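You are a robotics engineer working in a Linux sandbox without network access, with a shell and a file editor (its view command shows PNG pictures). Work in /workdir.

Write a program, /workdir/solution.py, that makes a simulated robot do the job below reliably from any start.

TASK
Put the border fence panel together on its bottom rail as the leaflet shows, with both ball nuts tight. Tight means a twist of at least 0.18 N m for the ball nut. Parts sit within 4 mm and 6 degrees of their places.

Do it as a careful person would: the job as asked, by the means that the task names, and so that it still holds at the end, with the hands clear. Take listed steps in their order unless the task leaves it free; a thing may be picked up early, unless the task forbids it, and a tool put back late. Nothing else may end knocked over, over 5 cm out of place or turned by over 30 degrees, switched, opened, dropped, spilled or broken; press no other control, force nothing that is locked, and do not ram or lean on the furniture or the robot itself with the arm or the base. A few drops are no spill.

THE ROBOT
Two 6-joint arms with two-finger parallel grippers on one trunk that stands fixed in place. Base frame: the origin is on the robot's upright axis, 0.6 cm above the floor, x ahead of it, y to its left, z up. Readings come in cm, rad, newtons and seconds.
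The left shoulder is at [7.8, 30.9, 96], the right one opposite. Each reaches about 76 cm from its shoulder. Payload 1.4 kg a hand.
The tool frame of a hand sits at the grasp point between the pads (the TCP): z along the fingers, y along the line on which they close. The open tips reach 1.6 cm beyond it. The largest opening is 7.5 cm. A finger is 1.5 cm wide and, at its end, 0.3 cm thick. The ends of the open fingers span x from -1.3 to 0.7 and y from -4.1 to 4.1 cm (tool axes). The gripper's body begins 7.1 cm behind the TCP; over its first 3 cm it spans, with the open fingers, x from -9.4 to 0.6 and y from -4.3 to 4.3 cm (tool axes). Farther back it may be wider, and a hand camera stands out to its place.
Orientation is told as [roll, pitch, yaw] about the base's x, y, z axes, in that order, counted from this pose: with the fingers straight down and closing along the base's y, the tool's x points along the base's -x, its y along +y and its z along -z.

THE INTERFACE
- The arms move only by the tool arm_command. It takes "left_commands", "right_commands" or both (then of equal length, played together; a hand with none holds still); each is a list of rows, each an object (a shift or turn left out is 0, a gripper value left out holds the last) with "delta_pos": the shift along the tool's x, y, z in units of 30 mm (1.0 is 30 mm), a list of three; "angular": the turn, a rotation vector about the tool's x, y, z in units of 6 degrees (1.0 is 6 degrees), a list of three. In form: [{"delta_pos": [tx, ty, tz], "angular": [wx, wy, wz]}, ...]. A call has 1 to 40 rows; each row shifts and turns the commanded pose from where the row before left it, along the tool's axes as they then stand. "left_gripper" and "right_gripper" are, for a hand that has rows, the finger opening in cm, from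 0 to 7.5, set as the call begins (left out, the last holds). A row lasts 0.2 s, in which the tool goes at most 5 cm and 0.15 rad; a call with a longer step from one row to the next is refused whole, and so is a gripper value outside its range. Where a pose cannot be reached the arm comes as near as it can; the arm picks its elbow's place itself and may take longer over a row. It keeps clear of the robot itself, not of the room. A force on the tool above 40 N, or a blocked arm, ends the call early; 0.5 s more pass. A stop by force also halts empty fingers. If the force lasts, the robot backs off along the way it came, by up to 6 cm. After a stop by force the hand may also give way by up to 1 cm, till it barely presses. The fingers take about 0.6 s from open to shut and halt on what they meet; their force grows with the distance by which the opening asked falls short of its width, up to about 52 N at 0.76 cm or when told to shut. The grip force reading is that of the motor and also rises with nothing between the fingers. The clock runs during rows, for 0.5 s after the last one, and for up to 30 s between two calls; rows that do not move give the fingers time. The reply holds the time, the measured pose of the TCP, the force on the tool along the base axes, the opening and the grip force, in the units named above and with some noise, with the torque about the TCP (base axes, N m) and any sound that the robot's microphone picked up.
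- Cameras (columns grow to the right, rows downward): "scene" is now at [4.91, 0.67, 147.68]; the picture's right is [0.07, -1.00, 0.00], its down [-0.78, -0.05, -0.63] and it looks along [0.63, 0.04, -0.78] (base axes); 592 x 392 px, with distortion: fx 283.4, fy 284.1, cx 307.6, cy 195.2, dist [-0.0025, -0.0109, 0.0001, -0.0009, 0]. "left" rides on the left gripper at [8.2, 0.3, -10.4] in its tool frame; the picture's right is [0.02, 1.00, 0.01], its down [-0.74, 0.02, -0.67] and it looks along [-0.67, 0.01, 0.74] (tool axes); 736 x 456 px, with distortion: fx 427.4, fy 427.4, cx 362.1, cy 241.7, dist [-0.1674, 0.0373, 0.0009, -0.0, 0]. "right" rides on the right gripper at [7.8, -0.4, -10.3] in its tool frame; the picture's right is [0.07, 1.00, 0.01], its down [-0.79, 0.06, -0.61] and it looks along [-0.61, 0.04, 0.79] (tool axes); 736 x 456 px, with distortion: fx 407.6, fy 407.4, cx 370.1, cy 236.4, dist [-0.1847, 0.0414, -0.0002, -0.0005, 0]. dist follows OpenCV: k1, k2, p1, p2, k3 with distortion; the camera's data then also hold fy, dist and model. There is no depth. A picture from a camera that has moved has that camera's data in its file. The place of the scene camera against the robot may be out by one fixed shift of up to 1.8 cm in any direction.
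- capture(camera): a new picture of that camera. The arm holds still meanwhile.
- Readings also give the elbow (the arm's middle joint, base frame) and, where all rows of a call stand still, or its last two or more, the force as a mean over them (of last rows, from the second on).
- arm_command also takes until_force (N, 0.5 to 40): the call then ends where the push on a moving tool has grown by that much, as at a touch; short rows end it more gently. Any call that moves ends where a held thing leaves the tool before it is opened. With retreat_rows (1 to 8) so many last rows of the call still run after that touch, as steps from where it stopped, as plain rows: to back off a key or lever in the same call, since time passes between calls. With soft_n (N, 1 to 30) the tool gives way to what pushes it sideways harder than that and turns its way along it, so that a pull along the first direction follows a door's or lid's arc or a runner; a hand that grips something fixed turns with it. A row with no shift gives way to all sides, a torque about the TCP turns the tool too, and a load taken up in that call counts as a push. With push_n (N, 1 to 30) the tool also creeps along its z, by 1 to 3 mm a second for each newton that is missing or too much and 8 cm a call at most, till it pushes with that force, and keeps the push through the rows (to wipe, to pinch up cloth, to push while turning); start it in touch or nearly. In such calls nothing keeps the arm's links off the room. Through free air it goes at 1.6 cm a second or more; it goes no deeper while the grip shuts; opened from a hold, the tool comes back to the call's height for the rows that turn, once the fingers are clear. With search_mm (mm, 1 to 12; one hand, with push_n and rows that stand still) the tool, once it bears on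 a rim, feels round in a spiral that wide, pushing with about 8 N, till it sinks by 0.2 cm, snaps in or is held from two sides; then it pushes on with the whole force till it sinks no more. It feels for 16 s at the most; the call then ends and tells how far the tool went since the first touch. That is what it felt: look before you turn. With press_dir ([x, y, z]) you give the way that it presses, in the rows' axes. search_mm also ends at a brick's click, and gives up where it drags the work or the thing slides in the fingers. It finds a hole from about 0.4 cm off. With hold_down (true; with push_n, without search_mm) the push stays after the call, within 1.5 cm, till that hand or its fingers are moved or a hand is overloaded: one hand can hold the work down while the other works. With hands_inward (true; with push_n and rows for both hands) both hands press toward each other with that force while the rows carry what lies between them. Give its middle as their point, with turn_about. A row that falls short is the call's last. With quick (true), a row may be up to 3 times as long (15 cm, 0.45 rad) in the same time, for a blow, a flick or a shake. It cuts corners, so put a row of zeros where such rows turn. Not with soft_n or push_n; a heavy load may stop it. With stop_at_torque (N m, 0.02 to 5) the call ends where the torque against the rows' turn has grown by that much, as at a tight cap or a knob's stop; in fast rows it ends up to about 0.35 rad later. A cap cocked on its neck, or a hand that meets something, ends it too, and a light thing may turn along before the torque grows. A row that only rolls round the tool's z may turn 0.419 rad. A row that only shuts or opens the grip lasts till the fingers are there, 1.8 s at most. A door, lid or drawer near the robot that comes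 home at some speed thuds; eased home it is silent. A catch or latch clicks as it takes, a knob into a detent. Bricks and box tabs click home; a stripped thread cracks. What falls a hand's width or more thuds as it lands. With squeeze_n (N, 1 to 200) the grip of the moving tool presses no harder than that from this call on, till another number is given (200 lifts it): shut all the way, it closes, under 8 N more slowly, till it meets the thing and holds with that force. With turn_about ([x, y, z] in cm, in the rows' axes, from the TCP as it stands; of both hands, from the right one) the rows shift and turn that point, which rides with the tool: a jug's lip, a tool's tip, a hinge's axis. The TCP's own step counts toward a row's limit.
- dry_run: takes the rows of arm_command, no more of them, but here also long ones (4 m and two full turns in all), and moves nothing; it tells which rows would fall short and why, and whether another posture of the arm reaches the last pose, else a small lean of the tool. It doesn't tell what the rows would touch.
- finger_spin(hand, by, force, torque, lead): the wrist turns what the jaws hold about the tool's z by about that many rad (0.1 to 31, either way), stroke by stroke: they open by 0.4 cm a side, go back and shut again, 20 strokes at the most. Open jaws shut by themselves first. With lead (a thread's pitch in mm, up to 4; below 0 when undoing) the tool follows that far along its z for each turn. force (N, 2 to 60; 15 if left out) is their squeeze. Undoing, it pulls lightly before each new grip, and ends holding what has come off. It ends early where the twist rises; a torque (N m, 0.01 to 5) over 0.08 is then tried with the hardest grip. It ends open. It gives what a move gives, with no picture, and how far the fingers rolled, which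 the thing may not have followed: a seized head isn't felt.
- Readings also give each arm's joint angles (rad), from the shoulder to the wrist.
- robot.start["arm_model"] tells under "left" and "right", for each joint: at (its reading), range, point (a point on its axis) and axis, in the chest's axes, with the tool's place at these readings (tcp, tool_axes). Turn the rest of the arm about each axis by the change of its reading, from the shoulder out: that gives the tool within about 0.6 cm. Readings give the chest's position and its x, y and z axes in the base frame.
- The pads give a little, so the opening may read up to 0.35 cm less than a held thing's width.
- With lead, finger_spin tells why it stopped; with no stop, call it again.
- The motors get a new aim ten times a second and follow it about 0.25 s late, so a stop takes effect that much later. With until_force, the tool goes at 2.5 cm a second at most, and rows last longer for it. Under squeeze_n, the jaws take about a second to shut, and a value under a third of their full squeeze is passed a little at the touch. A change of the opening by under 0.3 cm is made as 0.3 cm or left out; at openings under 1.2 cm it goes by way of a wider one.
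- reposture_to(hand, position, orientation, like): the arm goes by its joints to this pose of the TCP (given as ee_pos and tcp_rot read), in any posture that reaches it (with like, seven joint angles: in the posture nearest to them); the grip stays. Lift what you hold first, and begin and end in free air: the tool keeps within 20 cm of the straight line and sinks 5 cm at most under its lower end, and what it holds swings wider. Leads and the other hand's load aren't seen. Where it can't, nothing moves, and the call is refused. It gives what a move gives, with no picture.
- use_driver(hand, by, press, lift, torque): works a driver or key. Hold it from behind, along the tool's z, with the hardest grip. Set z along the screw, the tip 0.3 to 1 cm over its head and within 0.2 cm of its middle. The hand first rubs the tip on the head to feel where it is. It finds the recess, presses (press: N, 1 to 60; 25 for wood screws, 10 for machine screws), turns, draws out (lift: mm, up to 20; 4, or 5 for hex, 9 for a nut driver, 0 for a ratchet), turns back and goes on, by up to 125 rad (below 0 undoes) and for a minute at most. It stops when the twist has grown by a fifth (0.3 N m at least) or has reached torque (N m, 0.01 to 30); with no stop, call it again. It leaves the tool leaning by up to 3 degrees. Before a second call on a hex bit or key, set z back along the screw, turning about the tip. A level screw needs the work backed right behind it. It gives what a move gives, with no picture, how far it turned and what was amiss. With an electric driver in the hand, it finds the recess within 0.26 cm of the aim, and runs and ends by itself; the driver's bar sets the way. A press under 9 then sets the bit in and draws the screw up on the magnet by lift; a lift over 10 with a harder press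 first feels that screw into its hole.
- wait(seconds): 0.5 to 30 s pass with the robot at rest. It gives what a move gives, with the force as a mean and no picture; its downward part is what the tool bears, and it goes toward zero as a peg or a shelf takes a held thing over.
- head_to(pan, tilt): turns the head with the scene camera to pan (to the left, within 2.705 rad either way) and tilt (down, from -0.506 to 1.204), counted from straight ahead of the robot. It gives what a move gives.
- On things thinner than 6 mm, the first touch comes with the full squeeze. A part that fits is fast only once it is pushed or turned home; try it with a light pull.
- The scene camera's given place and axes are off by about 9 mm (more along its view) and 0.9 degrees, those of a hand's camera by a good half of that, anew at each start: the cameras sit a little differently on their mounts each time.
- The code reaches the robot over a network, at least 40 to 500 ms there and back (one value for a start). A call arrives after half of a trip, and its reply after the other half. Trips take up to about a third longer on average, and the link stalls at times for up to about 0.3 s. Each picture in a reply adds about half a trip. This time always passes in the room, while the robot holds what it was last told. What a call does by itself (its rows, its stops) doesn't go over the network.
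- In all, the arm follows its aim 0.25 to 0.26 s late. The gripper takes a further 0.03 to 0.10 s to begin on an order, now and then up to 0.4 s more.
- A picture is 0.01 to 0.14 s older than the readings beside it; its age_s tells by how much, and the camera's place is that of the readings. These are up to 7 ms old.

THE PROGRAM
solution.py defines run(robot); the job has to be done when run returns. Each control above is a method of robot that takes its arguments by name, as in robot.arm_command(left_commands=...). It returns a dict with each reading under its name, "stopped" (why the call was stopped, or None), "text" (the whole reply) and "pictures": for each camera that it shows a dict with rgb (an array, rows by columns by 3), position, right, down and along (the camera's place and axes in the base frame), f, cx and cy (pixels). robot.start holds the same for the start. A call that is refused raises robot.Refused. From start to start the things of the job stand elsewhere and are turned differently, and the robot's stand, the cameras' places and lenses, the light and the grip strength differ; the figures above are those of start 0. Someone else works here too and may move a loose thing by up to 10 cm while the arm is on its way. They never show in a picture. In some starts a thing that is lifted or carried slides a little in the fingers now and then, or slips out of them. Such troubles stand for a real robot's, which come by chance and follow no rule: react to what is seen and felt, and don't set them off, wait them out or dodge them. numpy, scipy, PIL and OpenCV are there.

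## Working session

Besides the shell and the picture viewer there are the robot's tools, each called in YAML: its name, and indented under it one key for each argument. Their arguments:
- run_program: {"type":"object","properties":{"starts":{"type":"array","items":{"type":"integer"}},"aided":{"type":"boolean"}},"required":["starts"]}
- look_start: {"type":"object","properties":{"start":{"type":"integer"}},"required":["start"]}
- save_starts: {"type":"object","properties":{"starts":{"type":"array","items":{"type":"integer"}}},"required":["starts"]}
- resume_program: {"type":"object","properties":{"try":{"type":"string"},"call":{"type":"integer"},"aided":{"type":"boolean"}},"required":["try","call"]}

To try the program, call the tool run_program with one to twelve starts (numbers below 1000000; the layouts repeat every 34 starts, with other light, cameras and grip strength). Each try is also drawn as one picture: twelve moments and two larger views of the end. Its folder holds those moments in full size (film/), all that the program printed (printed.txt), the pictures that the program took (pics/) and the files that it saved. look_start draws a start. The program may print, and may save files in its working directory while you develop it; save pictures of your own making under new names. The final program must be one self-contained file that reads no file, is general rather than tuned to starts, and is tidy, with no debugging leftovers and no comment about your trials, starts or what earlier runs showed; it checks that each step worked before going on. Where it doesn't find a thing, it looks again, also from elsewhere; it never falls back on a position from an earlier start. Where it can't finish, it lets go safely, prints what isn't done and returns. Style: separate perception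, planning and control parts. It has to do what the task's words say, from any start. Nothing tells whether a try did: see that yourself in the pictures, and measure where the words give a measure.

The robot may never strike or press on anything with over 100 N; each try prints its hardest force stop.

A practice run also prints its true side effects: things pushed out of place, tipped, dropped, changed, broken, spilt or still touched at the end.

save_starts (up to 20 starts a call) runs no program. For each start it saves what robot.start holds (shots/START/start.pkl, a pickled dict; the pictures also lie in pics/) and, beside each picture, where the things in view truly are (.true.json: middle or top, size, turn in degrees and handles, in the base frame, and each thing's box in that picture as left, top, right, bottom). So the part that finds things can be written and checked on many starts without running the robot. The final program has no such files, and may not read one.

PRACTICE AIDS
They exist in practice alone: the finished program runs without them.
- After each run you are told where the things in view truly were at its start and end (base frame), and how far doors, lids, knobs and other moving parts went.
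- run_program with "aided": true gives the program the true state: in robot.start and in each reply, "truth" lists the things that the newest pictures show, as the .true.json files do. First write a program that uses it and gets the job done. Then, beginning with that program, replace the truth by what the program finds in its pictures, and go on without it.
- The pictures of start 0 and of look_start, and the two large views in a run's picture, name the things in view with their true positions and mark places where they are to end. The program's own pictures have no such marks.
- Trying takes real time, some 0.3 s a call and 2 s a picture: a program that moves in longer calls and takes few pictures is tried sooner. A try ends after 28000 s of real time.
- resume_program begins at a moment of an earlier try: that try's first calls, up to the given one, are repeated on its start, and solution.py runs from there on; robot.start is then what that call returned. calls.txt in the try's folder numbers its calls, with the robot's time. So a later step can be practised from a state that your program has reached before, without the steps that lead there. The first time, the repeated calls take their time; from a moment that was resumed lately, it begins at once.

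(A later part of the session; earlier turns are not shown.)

```bash
cd /workdir; ls dev dev/src; wc -l dev/src/*
```

```text
dev:
__pycache__
a1.py
a2.py
a3.py
a4.py
a5.py
a6.py
a7.py
base.py
build.py
crop.py
d1.py
d2.py
draw.py
e1.py
e2.py
e3.py
e4.py
e5.py
e6.py
ed.py
f1.py
f2.py
g1.py
g2.py
hooks.py
lay.py
rawlib.py
sheet.py
sol.py
sol_v1.py
src
src_v1
t1.py
t2.py
t3.py
t4.py
t5.py
t6.py
t7.py
t8.py
vis0.py

dev/src:
10_model.py
20_outline.py
30_belief.py
40_finder.py
50_plan.py
55_views.py
60_driver.py
65_eyes.py
70_skills.py
80_job.py
   436 dev/src/10_model.py
   270 dev/src/20_outline.py
   394 dev/src/30_belief.py
   330 dev/src/40_finder.py
   276 dev/src/50_plan.py
   152 dev/src/55_views.py
   203 dev/src/60_driver.py
    62 dev/src/65_eyes.py
   152 dev/src/70_skills.py
    58 dev/src/80_job.py
  2333 total
```

```bash
cd /workdir/dev/src; cat 00* 10*
```

```text
"""Puts the border fence panel together on its bottom rail.

Model:       geometry helpers, the arms' kinematics and the shapes of the kit.
Perception:  outlines are fitted to pictures; one Kalman filter holds every
             part's pose together with the arms' and cameras' errors.
Planning:    grasps, view points and collision-free paths.
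Control:     arm motion, the skills (pick, align, insert, screw) and the job.

Lengths are in cm and angles in rad. Poses are 4 x 4 matrices; a twist is
[shift, turn] in the axes of the frame that it moves.
"""
import contextlib
import functools
import itertools
from dataclasses import dataclass

import cv2
import numpy as np
from scipy.spatial.distance import cdist
from scipy.spatial.transform import Rotation

# =============================================================================
# Model: geometry
# =============================================================================

X, Y, Z = 0, 1, 2
UP = np.array([0.0, 0.0, 1.0])
DEG = np.pi / 180
QUARTER = np.pi / 2


def pose(axes=None, place=(0, 0, 0)):
    result = np.eye(4)
    if axes is not None:
        result[:3, :3] = axes
    result[:3, 3] = place
    return result


def shift(x=0.0, y=0.0, z=0.0):
    """A translation; the lengths may be arrays."""
    place = np.stack(np.broadcast_arrays(x, y, z), axis=-1)
    result = np.tile(np.eye(4), place.shape[:-1] + (1, 1))
    result[..., :3, 3] = place
    return result


def turn(axis, angle):
    """Rotation about a coordinate axis; the angle may be an array."""
    i, j = (axis + 1) % 3, (axis + 2) % 3
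    result = np.zeros(np.shape(angle) + (4, 4))
    result[..., axis, axis] = result[..., 3, 3] = 1
    result[..., i, i] = result[..., j, j] = np.cos(angle)
    result[..., j, i] = np.sin(angle)
    result[..., i, j] = -result[..., j, i]
    return result


def inverse(frame):
    return np.linalg.inv(frame)


def apply(frame, points):
    return np.asarray(points, float) @ frame[:3, :3].T + frame[:3, 3]


def norm(vectors):
    return np.linalg.norm(vectors, axis=-1)


def unit(vectors):
    return vectors / (norm(vectors)[..., None] + 1e-12)


def from_twist(twist):
    return pose(cv2.Rodrigues(np.asarray(twist[3:6], float))[0], twist[:3])


def to_twist(frame):
    return np.r_[frame[:3, 3], Rotation.from_matrix(frame[:3, :3]).as_rotvec()]


def adjoint(frame):
    """Carries a twist from the axes of a frame to those of its parent."""
    result = np.zeros((6, 6))
    result[:3, :3] = result[3:, 3:] = frame[:3, :3]
    result[:3, 3:] = np.cross(frame[:3, 3], frame[:3, :3].T).T
    return result


def between(first, last, share):
    return first @ from_twist(share * to_twist(inverse(first) @ last))


def heading(frame):
    return np.arctan2(frame[1, 0], frame[0, 0])


def lean(frame):
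    return np.arccos(np.clip(frame[2, 2], -1, 1))


def wrap(angle, period=2 * np.pi):
    return (angle + period / 2) % period - period / 2


# =============================================================================
# Model: arm kinematics, from the arm's foot at shoulder height
# =============================================================================

SIDES = {"left": 1, "right": -1}
JOINT_AXES = (Z, Y, Y, Y, Z, X)
LINK_STEPS = np.array([(0, 0, 0), (2, 0, 0), (0, 0, 26.4), (24.5, 0, 6), (7.4, 0, 0), (0, 0, 0)])
FLANGE = pose([[0, 0, 1], [0, 1, 0], [-1, 0, 0]], (16.63, 0, -4.4))
JOINT_LOW = np.array([-2.2, -1.536, -1.536, -1.536, -1.45, -2.059])
JOINT_HIGH = np.array([2.2, 2.059, 1.483, 1.536, 1.45, 2.059])
FINGERS_DOWN = np.diag([-1.0, 1.0, -1.0, 1.0])
LINK_MASSES = np.array([0, 1.5, 1.0, 0.45, 0.4, 0.7])
LINK_CENTRES = np.array([(0, 0, 0), (0, 0, 13), (12, 0, 5), (5, 0, 2), (2, 0, 0), (8, 0, -1)], float)


def tool_axes(yaw, tilt):
    """Fingers down, then leaning by tilt toward the compass direction yaw."""
    return turn(Z, yaw) @ turn(Y, -np.asarray(tilt)) @ FINGERS_DOWN


def link_frames(joints):
    """The six links and the tool, for one or many sets of joint angles."""
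    frames = []
    for k, axis in enumerate(JOINT_AXES):
        step = turn(axis, joints[..., k])
        step[..., :3, 3] = LINK_STEPS[k]
        frames.append(frames[-1] @ step if frames else step)
    return np.stack(frames + [frames[-1] @ FLANGE], axis=-3)


def forward(joints):
    return link_frames(joints)[..., 6, :, :]


def solve_joints(tool):
    """Elbow-up joint angles for one or many tool poses; NaN if out of reach."""
    upper, fore = LINK_STEPS[2, 2], norm(LINK_STEPS[3])
    wrist = tool @ inverse(FLANGE)
    yaw = np.arctan2(wrist[..., 1, 3], wrist[..., 0, 3])
    wrist = turn(Z, -yaw) @ wrist
    side = np.arcsin(np.clip(wrist[..., 1, 0], -1, 1))
    pitch = np.arctan2(-wrist[..., 2, 0], wrist[..., 0, 0])
    out = wrist[..., 0, 3] - LINK_STEPS[1, 0] - LINK_STEPS[4, 0] * np.cos(pitch)
    rise = wrist[..., 2, 3] + LINK_STEPS[4, 0] * np.sin(pitch)
    span = np.hypot(out, rise)
    with np.errstate(invalid="ignore"):
        at_shoulder = np.arccos((upper ** 2 + span ** 2 - fore ** 2) / (2 * upper * span))
        at_elbow = np.arccos((upper ** 2 + fore ** 2 - span ** 2) / (2 * upper * fore))
    shoulder = QUARTER - np.arctan2(rise, out) - at_shoulder
    elbow = QUARTER + np.arctan2(LINK_STEPS[3, 2], LINK_STEPS[3, 0]) - at_elbow
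    rest = turn(Z, -side) @ turn(Y, -pitch) @ wrist
    roll = np.arctan2(rest[..., 2, 1], rest[..., 1, 1])
    return np.stack([yaw, shoulder, elbow, pitch - shoulder - elbow, side, roll], axis=-1)


def joint_room(joints):
    """Distance to the nearest joint limit or to the stretched elbow."""
    room = np.minimum(joints - JOINT_LOW, JOINT_HIGH - joints).min(axis=-1)
    return np.nan_to_num(np.minimum(room, (joints[..., 2] + 1.2) / 3), nan=-1.0)


def joint_twists(frames, seen_from):
    """Columns: the twist of a frame for a unit turn of each joint."""
    local = inverse(seen_from) @ frames[:6]
    axes = local[range(6), :3, JOINT_AXES]
    return np.vstack([np.cross(local[:, :3, 3], axes).T, axes.T])


def gravity_torques(joints):
    frames = link_frames(joints)[..., :6, :, :]
    origins = frames[..., :3, 3]
    centres = np.einsum("...kij,kj->...ki", frames[..., :3, :3], LINK_CENTRES) + origins
    torques = []
    for k, axis in enumerate(JOINT_AXES):
        lever = np.einsum("k,...ki->...i", LINK_MASSES[k:], centres[..., k:, :] - origins[..., k:k + 1, :])
        along = frames[..., k, :3, axis]
        torques.append(0.0981 * (along[..., 1] * lever[..., 0] - along[..., 0] * lever[..., 1]))
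    return np.stack(torques, axis=-1)


# =============================================================================
# Model: shapes
# =============================================================================

SLAB_NORMALS = unit(np.array([v for v in itertools.product((1, 0, -1), repeat=3) if v > (0, 0, 0)], float))


def ring(z, half_x, half_y=None, sides=4, x=0.0, y=0.0, bevel=0.0):
    """A level, anticlockwise outline: a rectangle, a bevelled square or a circle."""
    if bevel:
        cut = 1 - bevel
        corners = np.array([(1, -cut), (1, cut), (cut, 1), (-cut, 1), (-1, cut), (-1, -cut), (-cut, -1), (cut, -1)])
    elif sides == 4:
        corners = np.array([(1, -1), (1, 1), (-1, 1), (-1, -1)])
    else:
        angles = np.arange(sides) * 2 * np.pi / sides
        corners = np.c_[np.cos(angles), np.sin(angles)]
    return np.c_[corners * (half_x, half_y or half_x) + (x, y), np.full(len(corners), z)]


class Shape:
    """A union of roughly convex solids, with the edges that a camera can see. If it is motley,
    its solids differ in colour and show against each other."""

    def __init__(self, is_motley=False):
        self.is_motley, self.solids = is_motley, []
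        self.ends = np.zeros((0, 2, 3))
        self.normals = np.zeros((0, 2, 3))
        self.owner = np.zeros(0, int)
        self.is_rim = np.zeros(0, bool)

    def _add_edges(self, starts, stops, first, second, is_rim=False):
        count = starts.size // 3
        self.ends = np.r_[self.ends, np.stack([starts, stops], -2).reshape(-1, 2, 3)]
        self.normals = np.r_[self.normals, np.stack([first, second], -2).reshape(-1, 2, 3)]
        self.owner = np.r_[self.owner, np.full(count, len(self.solids) - 1)]
        self.is_rim = np.r_[self.is_rim, np.full(count, is_rim)]

    def skin(self, rings, foot=True, head=True, outline=True):
        """Adds the solid through the rings; foot and head tell if its end edges show."""
        rings = np.array(rings)
        self.solids.append(rings.reshape(-1, 3))
        if outline:
            following = np.roll(rings, -1, axis=1)
            walls = unit(np.cross(following[1:] - rings[:-1], rings[1:] - following[:-1]))
            cap = np.tile(UP, (1, rings.shape[1], 1))
            faces = np.r_[-cap, walls, cap]
            levels = slice(0 if foot else 1, None if head else -1)
            self._add_edges(rings[levels], following[levels], faces[:-1][levels], faces[1:][levels])
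            self._add_edges(rings[:-1], rings[1:], walls, np.roll(walls, 1, axis=1))
        return self

    def solid(self, levels, foot=True, head=True, outline=True, **section):
        return self.skin([ring(*level, **section) for level in levels], foot, head, outline)

    def hole(self, z, half, facing=1, **section):
        """Adds the rim of a hole in the solid added last."""
        rim = ring(z, half, **section)
        following = np.roll(rim, -1, axis=0)
        outward = unit(rim + following - 2 * rim.mean(axis=0))
        self._add_edges(rim, following, np.tile(facing * UP, (len(rim), 1)), outward, True)
        return self

    def _spread_inside(self, count):
        """Points well inside the solids that lie far from each other."""
        random, pool = np.random.default_rng(0), []
        for solid in self.solids:
            ends = solid[random.integers(len(solid), size=(2, 200))]
            points, middle = ends[0] + random.uniform(size=(200, 1)) * (ends[1] - ends[0]), solid.mean(axis=0)
            pool.append(middle + (points - middle) * np.maximum(0.6, 1 - 3 / np.ptp(solid, axis=0)))
        pool = np.concatenate(pool)
        chosen = [pool[norm(pool - self.centre).argmin()]]
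        while len(chosen) < count:
            chosen.append(pool[cdist(pool, chosen).min(axis=1).argmax()])
        return np.array(chosen)

    def finish(self):
        reach = [points @ SLAB_NORMALS.T for points in self.solids]
        self.slabs = np.array([(r.min(axis=0), r.max(axis=0)) for r in reach])
        self.boxes = np.array([(points.min(axis=0), points.max(axis=0)) for points in self.solids])
        low, high = self.boxes[:, 0].min(axis=0), self.boxes[:, 1].max(axis=0)
        self.centre, self.extent = (low + high) / 2, high - low
        self.core = self._spread_inside(14)
        return self


RAIL_TOP, HOLE_FLOOR = 3.6, 0.8
PICKET_PLACES, POST_PLACES = (-8.4, -2.8, 2.8, 8.4), (-14.0, 14.0)
SHOE_HEIGHT = 1.7
PLAIN_LENGTH, TWISTED_LENGTH = 19.5, 21.5
POST_SHOULDER, POST_LENGTH = 16.0, 18.0
TOP_RAIL_THICKNESS = 0.8
BALL_HEIGHT, BALL_RADIUS = 2.67, 1.6
SOCKET_DEPTH = 1.6
BOARD_THICKNESS = 0.9
RACK_FLOOR, RACK_TOP, RACK_DEPTH = 1.2, 3.9, 9.5
RACK_POSTS, RACK_PICKETS = (-4.0, 4.0), (-8.7, -2.9, 2.9, 8.7)


def bottom_rail_shape():
    shape = Shape().solid([(HOLE_FLOOR, 16, 1.6), (RAIL_TOP, 16, 1.6)], foot=False)
    for x in PICKET_PLACES:
        shape.hole(RAIL_TOP, 0.65, x=x)
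    for x in POST_PLACES:
        shape.hole(RAIL_TOP, 1.05, x=x)
    for x in POST_PLACES:
        shape.solid([(0, 2, 6.5), (HOLE_FLOOR, 2, 6.5)], x=x)
    return shape.finish()


def top_rail_shape():
    shape = Shape().solid([(0, 15.5, 1.25), (TOP_RAIL_THICKNESS, 15.5, 1.25)])
    for z, facing in ((TOP_RAIL_THICKNESS, 1), (0, -1)):
        for x in PICKET_PLACES:
            shape.hole(z, 0.72, facing, x=x)
        for x in POST_PLACES:
            shape.hole(z, 0.5, facing, x=x, sides=16)
    return shape.finish()


def shoe_shape():
    shape = Shape().solid([(0, 1.4), (0.9, 1.4), (SHOE_HEIGHT, 0.9)], bevel=0.13)
    return shape.hole(SHOE_HEIGHT, 0.65).finish()


def picket_shape(length, twist=None):
    foot, head = [(0, 0.42), (0.18, 0.6)], [(length - 0.18, 0.6), (length, 0.42)]
    if twist is None:
        return Shape().solid(foot + head, bevel=0.1).finish()
    low, high = twist
    shape = Shape().solid(foot + [(low, 0.6)], head=False, bevel=0.1).solid([(high, 0.6)] + head, foot=False, bevel=0.1)
    return shape.solid([(low, 0.82), (high, 0.82)], outline=False, sides=8).finish()


def post_shape():
    shape = Shape().solid([(0, 1.0), (POST_SHOULDER, 1.0)], bevel=0.13)
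    stud = [(POST_SHOULDER, 0.38), (POST_LENGTH - 0.1, 0.38), (POST_LENGTH, 0.3)]
    return shape.solid(stud, foot=False, sides=16).finish()


def nut_shape():
    angles = np.linspace(-0.9, 1.5, 16)
    ball = zip(BALL_HEIGHT + BALL_RADIUS * np.sin(angles), BALL_RADIUS * np.cos(angles))
    shape = Shape().solid([(0, 1.1), (1.35, 1.1)], sides=28).hole(0, 0.4, -1, sides=12)
    return shape.solid(ball, sides=28).finish()


def finial_shape():
    collar = [(2.45, 0.42), (2.8, 0.8), (3.05, 0.45)]
    bud = [(3.1, 0.45), (3.5, 0.94), (3.8, 1.07), (4.2, 1.1), (4.6, 0.95), (5.2, 0.7), (6.0, 0.22)]
    return Shape().solid([(0, 1.0), (2.0, 1.0)]).solid(collar, sides=16).solid(bud, sides=24).finish()


def board_shape(reach=(13.2, 13.8, 13.2, 13.8), is_rack=False):
    """A board that reaches so far toward +x, +y, -x and -y. The rack has two blocks in which the
    bars stand, the pickets' toward +y. Its depth varies, so of its board only the sides are fitted."""
    right, back, left, front = reach
    levels = [(z, (right + left) / 2, (back + front) / 2) for z in (0, BOARD_THICKNESS)]
    shape = Shape(is_motley=True).solid(levels, x=(right - left) / 2, y=(back - front) / 2)
    if is_rack:
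        shape.normals[np.ptp(shape.ends[..., 0], axis=1) > 0] = 0
        for y, halves in ((0, (7.0, 1.9)), (RACK_DEPTH, (11.6, 1.5))):
            shape.solid([(BOARD_THICKNESS, *halves), (RACK_TOP, *halves)], foot=False, y=y)
    return shape.finish()


def leaflet_shape():
    """A card that leans back, toward +y, in three strips."""
    shape, edges = Shape(), [ring(24.6 * share, 20.0, 0.05, y=13.5 * share) for share in (0, 0.25, 0.6, 1)]
    for k in range(3):
        shape.skin(edges[k:k + 2], foot=k == 0, head=k == 2)
    return shape.finish()


@dataclass(frozen=True, eq=False)
class Kind:
    """A sort of thing: how it looks, its turning symmetry, how many the kit has, its width in
    the grip, its mass in kg, and the leans in which it can lie besides standing upright."""
    name: str
    shape: Shape
    material: str
    period: float
    count: int = 1
    width: float = 0.0
    mass: float = 0.0
    leans: tuple = ()

    def resting(self, leaning, size):
        """The pose in which it rests with this lean, with its middle over the origin."""
        turned = turn(Y, leaning)
        lowest = min(apply(turned, solid)[:, 2].min() for solid in self.shape.solids)
        return shift(*-size * np.r_[apply(turned, self.shape.centre)[:2], lowest]) @ turned


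BOTTOM_RAIL = Kind("bottom rail", bottom_rail_shape(), "steel", np.pi)
SHOE = Kind("picket shoe", shoe_shape(), "iron", QUARTER, 4, 2.8, 0.05, (np.pi, QUARTER))
PLAIN = Kind("plain picket", picket_shape(PLAIN_LENGTH), "steel", QUARTER, 2, 1.2, 0.22, (QUARTER,))
TWISTED = Kind("twisted picket", picket_shape(TWISTED_LENGTH, (5.6, 16)), "steel", QUARTER, 2, 1.2, 0.24, (QUARTER,))
POST = Kind("end post", post_shape(), "steel", QUARTER, 2, 2.0, 0.15, (QUARTER,))
TOP_RAIL = Kind("punched top rail", top_rail_shape(), "steel", np.pi, 1, 2.5, 0.4)
NUT = Kind("ball nut", nut_shape(), "iron", 15 * DEG, 2, 2 * BALL_RADIUS, 0.12, (79 * DEG,))
FINIAL = Kind("bud finial", finial_shape(), "brass", QUARTER, 4, 2.0, 0.07, (88.5 * DEG,))
RACK = Kind("bar rack", board_shape((13.15, 13.0, 13.15, 12.0), is_rack=True), "wood", 2 * np.pi)
BOARD = Kind("board", board_shape(), "wood", 2 * np.pi)
LEAFLET = Kind("leaflet", leaflet_shape(), "paper", 2 * np.pi)
BARS = (POST, PLAIN, TWISTED)
FIXTURES = (BOTTOM_RAIL, LEAFLET, RACK, BOARD)
LOOSE_KINDS = (*BARS, TOP_RAIL, SHOE, NUT, FINIAL)

# Sections of a finger: z, back x, front x, inner and outer y from the opening.
FINGER_SECTIONS = np.array([
    (-7.0, -9.4, 0.8, 0.1, 2.0), (-4.3, -9.4, 0.8, 0.1, 2.0), (-3.2, -5.85, 0.70, 0.40, 1.49),
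    (-2.0, -3.95, 0.67, 0.20, 1.0), (-0.9, -2.65, 0.65, 0.06, 0.65), (0.3, -1.55, 0.63, 0.0, 0.495),
    (1.48, -0.5, 0.6, 0.0, 0.29), (1.63, -0.35, 0.5, 0.04, 0.27)])
FULL_OPENING = 7.5


def hand_shape(opening):
    """The fingers, whose ends have an outline, and the body behind them."""
    shape = Shape()
    for side in (1, -1):
        rings = [ring(z, (front - back) / 2, (outer - inner) / 2, x=(front + back) / 2,
                      y=side * (opening + inner + outer) / 2) for z, back, front, inner, outer in FINGER_SECTIONS]
        shape.skin(rings[4:], foot=False).skin(rings[2:5], foot=False, head=False).skin(rings[:3], outline=False)
    return shape.solid([(-9, 5.1, 4.4), (-5.7, 5.1, 4.4)], outline=False, x=-4.3).finish()


def hand_spheres(opening, camera):
    """Rows of x, y, z and radius that cover the gripper and its camera, in tool axes."""
    spheres = []
    for z in (1.4, 0.7, 0.0, -0.9, -1.9, -3.0, -4.8):
        back, front, inner, outer = (np.interp(z, FINGER_SECTIONS[:, 0], c) for c in FINGER_SECTIONS[:, 1:].T)
        radius = outer / 2
        for x in np.linspace(back + radius, front - radius, max(2, round((front - back) / (0.6 + radius)))):
            spheres += [(x, side * (opening / 2 + radius), z, radius) for side in (1, -1)]
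    spheres += [(x, y, -7.1, 1.6) for x in np.linspace(-8, -0.8, 4) for y in (-3.0, 0, 3.0)]
    spheres += [(-8.0, 0, -9.4, 1.8)] + [(-4.4, 0, z, 3.2) for z in (-11, -14.5, -18)]
    housing = camera[:3, 3] - 1.6 * camera[:3, 2]
    spheres += [(*point, 0.8) for point in np.linspace((-1, 0, -12.5), housing, 8)[:-1]]
    return np.array(spheres + [(*housing, 1.9)])


# The plate on which the arms stand, and the mast of the head.
ROBOT_BODY = Shape().solid([(70, 17, 42), (90, 17, 42)], x=-3).solid([(90, 9.5, 12), (140, 9.5, 12)], x=-2.5).finish()

# Link number, then x, y, z and radius in that link's axes.
LINK_SPHERES = np.array(
    [(1, 0, 0, z, 4.2) for z in (7, 14, 21, 27)] + [(2, x, 0, 6, 3.8) for x in (2, 8, 13.5, 19, 24.5)]
    + [(3, 3.0, 0, 4.5, 4.0), (3, 7.4, 0, 5.2, 3.6), (3, 7.4, 0, 7.5, 3.6)])cat: '00*': No such file or directory
```

```bash
cd /workdir/dev/src; cat 20*
```

```text
# =============================================================================
# Perception: fitting an outline to a picture
# =============================================================================

EDGE_NOISE = 0.6
OUTLINE_BIAS = 0.25
EDGE_DIRECTIONS = 12


class Picture:
    """A camera picture with its lens distortion taken out."""
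    _maps = {}

    def __init__(self, shot):
        rows, columns = shot["rgb"].shape[:2]
        border = np.array((70, 30) if abs(shot["dist"][0]) > 0.05 else (0, 0))
        self.focal = shot["f"]
        axes = Rotation.from_matrix(np.array([shot["right"], shot["down"], shot["along"]]).T).as_matrix()
        self.told_pose = pose(axes, shot["position"])
        self.centre = border + (shot["cx"], shot["cy"])
        key = (shot["f"], shot["cx"], shot["cy"])
        if key not in self._maps:
            lens = np.array([[shot["f"], 0, shot["cx"]], [0, shot["fy"], shot["cy"]], [0, 0, 1]])
            ideal = np.array([[self.focal, 0, self.centre[0]], [0, self.focal, self.centre[1]], [0, 0, 1]])
            size = (int(columns + 2 * border[0]), int(rows + 2 * border[1]))
            u, v = cv2.initUndistortRectifyMap(lens, np.array(shot["dist"], float), None, ideal, size, cv2.CV_32FC1)
            self._maps[key] = u, v, (u > 3) & (u < columns - 4) & (v > 3) & (v < rows - 4)
        u, v, self.valid = self._maps[key]
        self.rgb = cv2.remap(np.asarray(shot["rgb"], np.float32), u, v, cv2.INTER_CUBIC,
                             borderMode=cv2.BORDER_REPLICATE).clip(0, 255)

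    def project(self, points):
        return self.focal * points[..., :2] / np.maximum(points[..., 2:], 0.5) + self.centre

    def ray(self, pixels):
        plane = (np.asarray(pixels, float) - self.centre) / self.focal
        return unit(np.concatenate([plane, np.ones_like(plane[..., :1])], axis=-1))

    def shows(self, points):
        column, row = np.round(self.project(points)).astype(int).T
        rows, columns = self.valid.shape
        inside = (points[:, 2] > 2) & (row > 2) & (row < rows - 3) & (column > 2) & (column < columns - 3)
        return inside & self.valid[row * inside, column * inside]

    def sample(self, pixels, image=None):
        return cv2.remap(self.rgb if image is None else image, pixels.astype(np.float32), None,
                         cv2.INTER_LINEAR, borderMode=cv2.BORDER_REPLICATE)

    def edge_maps(self, low, high):
        """For a window, how clearly an edge of each direction runs through each pixel."""
        patch = cv2.GaussianBlur(self.rgb[low[1]:high[1], low[0]:high[0]], (0, 0), 1.1)
        dx, dy = cv2.Sobel(patch, -1, 1, 0) / 8, cv2.Sobel(patch, -1, 0, 1) / 8
        xx, yy, xy = (dx * dx).mean(axis=2), (dy * dy).mean(axis=2), (dx * dy).mean(axis=2)
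        strength = np.sqrt(xx + yy)
        ridge = strength / (cv2.dilate(strength, np.ones((3, 3))) + 1e-3)
        strength = ridge ** 2 * np.maximum(strength - 0.5, 0) / (strength + 1.5)
        doubled = np.arctan2(2 * xy, xx - yy)
        angles = np.arange(EDGE_DIRECTIONS, dtype=np.float32) * np.float32(2 * np.pi / EDGE_DIRECTIONS)
        return strength * np.maximum(np.cos(doubled - angles[:, None, None]), 0) ** 2

    def find_edges(self, pixels, normals, reach):
        """Distance along each normal to the likeliest edge, and whether there is one."""
        steps = np.arange(-reach - 1.5, reach + 1.6, 0.5)
        line = pixels[:, None] + normals[:, None] * steps[:, None]
        tangents = normals[:, None, ::-1] * (-1, 1)
        profile = sum(self.sample(line + offset * tangents) for offset in (-1.5, -0.5, 0.5, 1.5)) / 4
        light = (profile / 100) ** 2.2
        slope = light[:, 4:] + light[:, 3:-1] - light[:, 1:-3] - light[:, :-4]
        size = norm(slope)
        contrast = norm(profile[:, 5:-1] - profile[:, 1:-5]) / np.sqrt(3)
        peak = (size[:, 1:-1] >= size[:, 2:]) & (size[:, 1:-1] > size[:, :-2]) & (contrast > 2.5)
        steps = steps[3:-3]
        darker_inside = np.where(slope[:, 1:-1].sum(axis=2) > 0, 1, 0.7)
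        merit = peak * darker_inside * contrast / (contrast + 12) * np.exp(-0.5 * (steps / reach) ** 2)
        best, each = merit.argmax(axis=1), np.arange(len(pixels))
        before, at, after = (size[each, best + k] for k in range(3))
        distance = steps[best] + 0.25 * (before - after) / np.minimum(before - 2 * at + after, -1e-9)
        found = peak[each, best]
        return np.where(found, distance, 0), found * np.clip((contrast[each, best] - 2) / 4, 0, 1)


def slab_crossings(origin, points, slabs, margin=0.0):
    """Where the rays from origin to the points enter and leave each solid; 1 is at the point."""
    speed = ((points - origin) @ SLAB_NORMALS.T)[:, None]
    speed = np.where(np.abs(speed) < 1e-9, 1e-9, speed)
    start = SLAB_NORMALS @ origin
    one, other = (slabs[:, 0] - margin - start) / speed, (slabs[:, 1] + margin - start) / speed
    return np.minimum(one, other).max(axis=2), np.maximum(one, other).min(axis=2)


def emphasis(normals):
    """Weights for outline points by which the few at the ends of a slender thing count for more."""
    leverage = (normals @ np.linalg.inv(normals.T @ normals + np.eye(2)) * normals).sum(axis=1)
    weights = 1 / len(normals) + 0.3 * leverage
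    return weights / weights.sum()


class Screen:
    """What may stand between a camera and the thing it looks at, in the camera's axes."""

    def __init__(self, solids=(), spheres=None):
        self.solids = [(inverse(frame), slabs, margin) for frame, slabs, margin in solids]
        self.spheres = np.zeros((0, 4)) if spheres is None else spheres

    def hides(self, points):
        hidden = np.zeros(len(points), bool)
        for to_local, slabs, margin in self.solids:
            enter, leave = slab_crossings(to_local[:3, 3], apply(to_local, points), slabs, margin)
            hidden |= ((enter < leave) & (enter < 1) & (leave > 0)).any(axis=1)
        centres, radii = self.spheres[:, :3], self.spheres[:, 3]
        along = np.clip(points @ centres.T / (norm(points) ** 2)[:, None], 0, 1)
        return hidden | (norm(along[..., None] * points[:, None] - centres) < radii).any(axis=1)


@dataclass
class Fit:
    """A fitted outline: evidence on [twist, log size] in information form, and its quality."""
    change: np.ndarray
    information: np.ndarray
    pull: np.ndarray
    support: float
    surprise: float
    shown: float
    rows: np.ndarray = None
    floor: np.ndarray = None

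    @property
    def merit(self):
        return self.support - 0.004 * self.surprise


class OutlineFitter:
    """Finds a shape in a picture near a predicted pose, within that pose's covariance."""

    def __init__(self, picture, shape, frame, size, covariance, screen):
        self.picture, self.shape, self.frame, self.size, self.screen = picture, shape, frame, size, screen
        spread, axes = np.linalg.eigh(covariance)
        self.root = axes * np.sqrt(np.maximum(spread, 1e-14))
        self.spacing, self.shown = 4.0, 0.0

    def placed(self, change):
        return self.frame @ from_twist(change), self.size * np.exp(change[6])

    def outline(self, change):
        """Visible outline points in the shape's own axes, and their picture normals."""
        shape, (frame, size) = self.shape, self.placed(change)
        eye = inverse(frame)[:3, 3] / size
        facing = np.einsum("eij,ej->ei", shape.normals, unit(eye - shape.ends[:, 0]))
        edges = np.flatnonzero(np.where(shape.is_rim, facing[:, 0] > 0.25, facing.prod(axis=1) < 0))
        ends = self.picture.project(apply(frame, shape.ends[edges] * size))
        lengths = np.minimum(norm(ends[:, 1] - ends[:, 0]), 900) * np.where(shape.is_rim[edges], 1.5, 1) + 1e-6
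        self.spacing = np.clip(lengths.sum() / 90, 1.2, 4.0)
        marks = np.r_[0, np.cumsum(lengths)]
        stations = np.arange(self.spacing / 2, marks[-1], self.spacing)
        index = np.searchsorted(marks, stations) - 1
        edges, length = edges[index], lengths[index]
        share = 0.5 + ((stations - marks[index]) / length - 0.5) * np.where(length > 6, 1 - 3 / length, 1)
        start, run = shape.ends[edges, 0], shape.ends[edges, 1] - shape.ends[edges, 0]
        points = start + share[:, None] * run
        rim = shape.is_rim[edges]
        outward = np.where(rim[:, None], shape.normals[edges, 1], shape.normals[edges].sum(axis=1))
        plane = unit(np.cross(run, start - eye))
        plane *= np.sign((plane * outward).sum(axis=1))[:, None]
        beside = points + plane * (1.5 * norm(points - eye) / self.picture.focal)[:, None]
        enter, leave = slab_crossings(eye, beside, shape.slabs)
        crossed = (enter < leave) & (np.arange(len(shape.slabs)) != shape.owner[edges, None])
        keep = ~(crossed & ((enter < 1) | ~(rim[:, None] | shape.is_motley))).any(axis=1)
        seen = apply(frame, points * size)
        whole = keep.sum()
        keep &= self.picture.shows(seen)
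        keep[keep] = ~self.screen.hides(seen[keep])
        self.shown = keep.sum() / max(whole, 1)
        return points[keep], unit((plane[keep] @ frame[:3, :3].T)[:, :2])

    def flow(self, change, points):
        """Pixels of the points, and how they move with the whitened unknowns."""
        frame, size = self.placed(change)
        points = points * size
        seen = apply(frame, points)
        lens = np.zeros((len(points), 2, 3))
        lens[:, 0, 0] = lens[:, 1, 1] = 1
        lens[:, :, 2] = -seen[:, :2] / seen[:, 2:]
        slide = (lens * (self.picture.focal / seen[:, 2, None, None])) @ frame[:3, :3]
        rates = np.concatenate([slide, np.cross(points[:, None], slide), slide @ points[..., None]], axis=2)
        return self.picture.project(seen), rates @ self.root

    def coarse_guesses(self, points, normals):
        """Random search over the covariance, on edge maps that get sharper each round."""
        some = np.searchsorted(np.cumsum(emphasis(normals)), np.linspace(0.005, 0.995, min(90, len(points))))
        normals = normals[some]
        pixels, rates = self.flow(np.zeros(7), points[some])
        _, spread, ways = np.linalg.svd(np.einsum("ni,nik->nk", normals, rates), full_matrices=False)
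        spread /= np.sqrt(len(some))
        if spread[0] < 0.8:
            return [np.zeros(7)]
        margin = 4 * norm(rates).max() + 8
        limit = np.array(self.picture.valid.shape[::-1])
        low = np.clip(pixels.min(axis=0) - margin, 0, limit - 8).astype(int)
        high = np.clip(pixels.max(axis=0) + margin, low + 8, limit).astype(int)
        maps = np.pad(self.picture.edge_maps(low, high), ((0, 0), (1, 1), (1, 1)))
        direction = np.round(np.arctan2(normals[:, 1], normals[:, 0]) / np.pi * EDGE_DIRECTIONS).astype(int)
        flat_rates = rates.reshape(-1, 7).T.astype(np.float32)

        def cells(blur):
            return np.prod(np.maximum(1, 3.5 * spread / (blur + 0.7)))

        blur = next((b for b in (0, 1, 2, 3, 4, 6) if cells(b) < 5000), 8)
        random = np.random.default_rng(0)
        guesses = random.normal(0, 1.3, (int(np.clip(4 * cells(blur), 200, 30000)), 7)) * (spread > 0.3 * blur + 0.2)
        while True:
            wide = np.array([cv2.dilate(m, np.ones((2 * blur + 1,) * 2)) for m in maps])
            moved = ((guesses @ ways).astype(np.float32) @ flat_rates).reshape(len(guesses), -1, 2)
            spots = (moved + (pixels - low + 1.5).astype(np.float32)).astype(np.int32)
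            merit = wide[direction % EDGE_DIRECTIONS, spots[..., 1].clip(0, wide.shape[1] - 1),
                         spots[..., 0].clip(0, wide.shape[2] - 1)].mean(axis=1) - 0.003 * norm(guesses) ** 2
            guesses = guesses[np.argsort(-merit)[:100]]
            if blur == 0:
                break
            stir = np.minimum(0.5 * (blur + 0.5) / (spread + 1e-9), 0.7) * (spread > 0.2)
            guesses = np.r_[guesses, np.repeat(guesses, 25, axis=0) + random.normal(0, 1, (2500, 7)) * stir]
            blur //= 2
        distinct = []
        for guess in guesses:
            if all(norm((guess - other) * spread) > 2.5 for other in distinct):
                distinct.append(guess)
        return [guess @ ways for guess in distinct[:3]]

    def refine(self, whitened):
        """Robust Gauss-Newton steps on the distances between outline and picture edges."""
        unknowns = np.r_[whitened, 0]
        for step, reach in enumerate((4, 3, 2.5, 2, 2)):
            change = self.root @ unknowns[:7]
            if step in (0, 2):
                points, normals = self.outline(change)
                if len(points) < 12:
                    return None
            pixels, rates = self.flow(change, points)
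            rates = np.c_[np.einsum("ni,nik->nk", normals, rates), np.full(len(points), OUTLINE_BIAS)]
            distance, trust = self.picture.find_edges(pixels, normals, reach)
            target = distance + rates @ unknowns
            for _ in range(4):
                miss = target - rates @ unknowns
                weight = trust / (1 + (miss / (0.4 * reach)) ** 2) ** 2 * self.spacing / (4 * EDGE_NOISE ** 2)
                information, pull = (rates.T * weight) @ rates, (rates.T * weight) @ target
                unknowns = np.linalg.solve(information + np.eye(8), pull)
        support = emphasis(normals) @ (trust * np.exp(-0.5 * ((target - rates @ unknowns) / 0.7) ** 4))
        via_bias = information[:7, 7] / (information[7, 7] + 1)
        information, pull = information[:7, :7] - np.outer(via_bias, information[7, :7]), pull[:7] - via_bias * pull[7]
        unroot = np.linalg.inv(self.root)
        return Fit(self.root @ unknowns[:7], unroot.T @ information @ unroot, unroot.T @ pull,
                   support, unknowns @ unknowns, self.shown)

    def promise(self):
        """The information on the twist that a picture from here would give."""
        points, normals = self.outline(np.zeros(7))
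        if len(points) < 25:
            return np.zeros((6, 6))
        rates = np.einsum("ni,nik->nk", normals, self.flow(np.zeros(7), points)[1]) @ np.linalg.inv(self.root)
        rates = (rates - rates.mean(axis=0))[:, :6]
        return rates.T @ rates * self.spacing / (8 * EDGE_NOISE ** 2)

    def fit(self):
        """The best fit, or None where too little of the shape is in view."""
        points, normals = self.outline(np.zeros(7))
        if len(points) < 20:
            return None
        fits = [self.refine(guess) for guess in self.coarse_guesses(points, normals)]
        return max(filter(None, fits), key=lambda fit: fit.merit, default=None)
```

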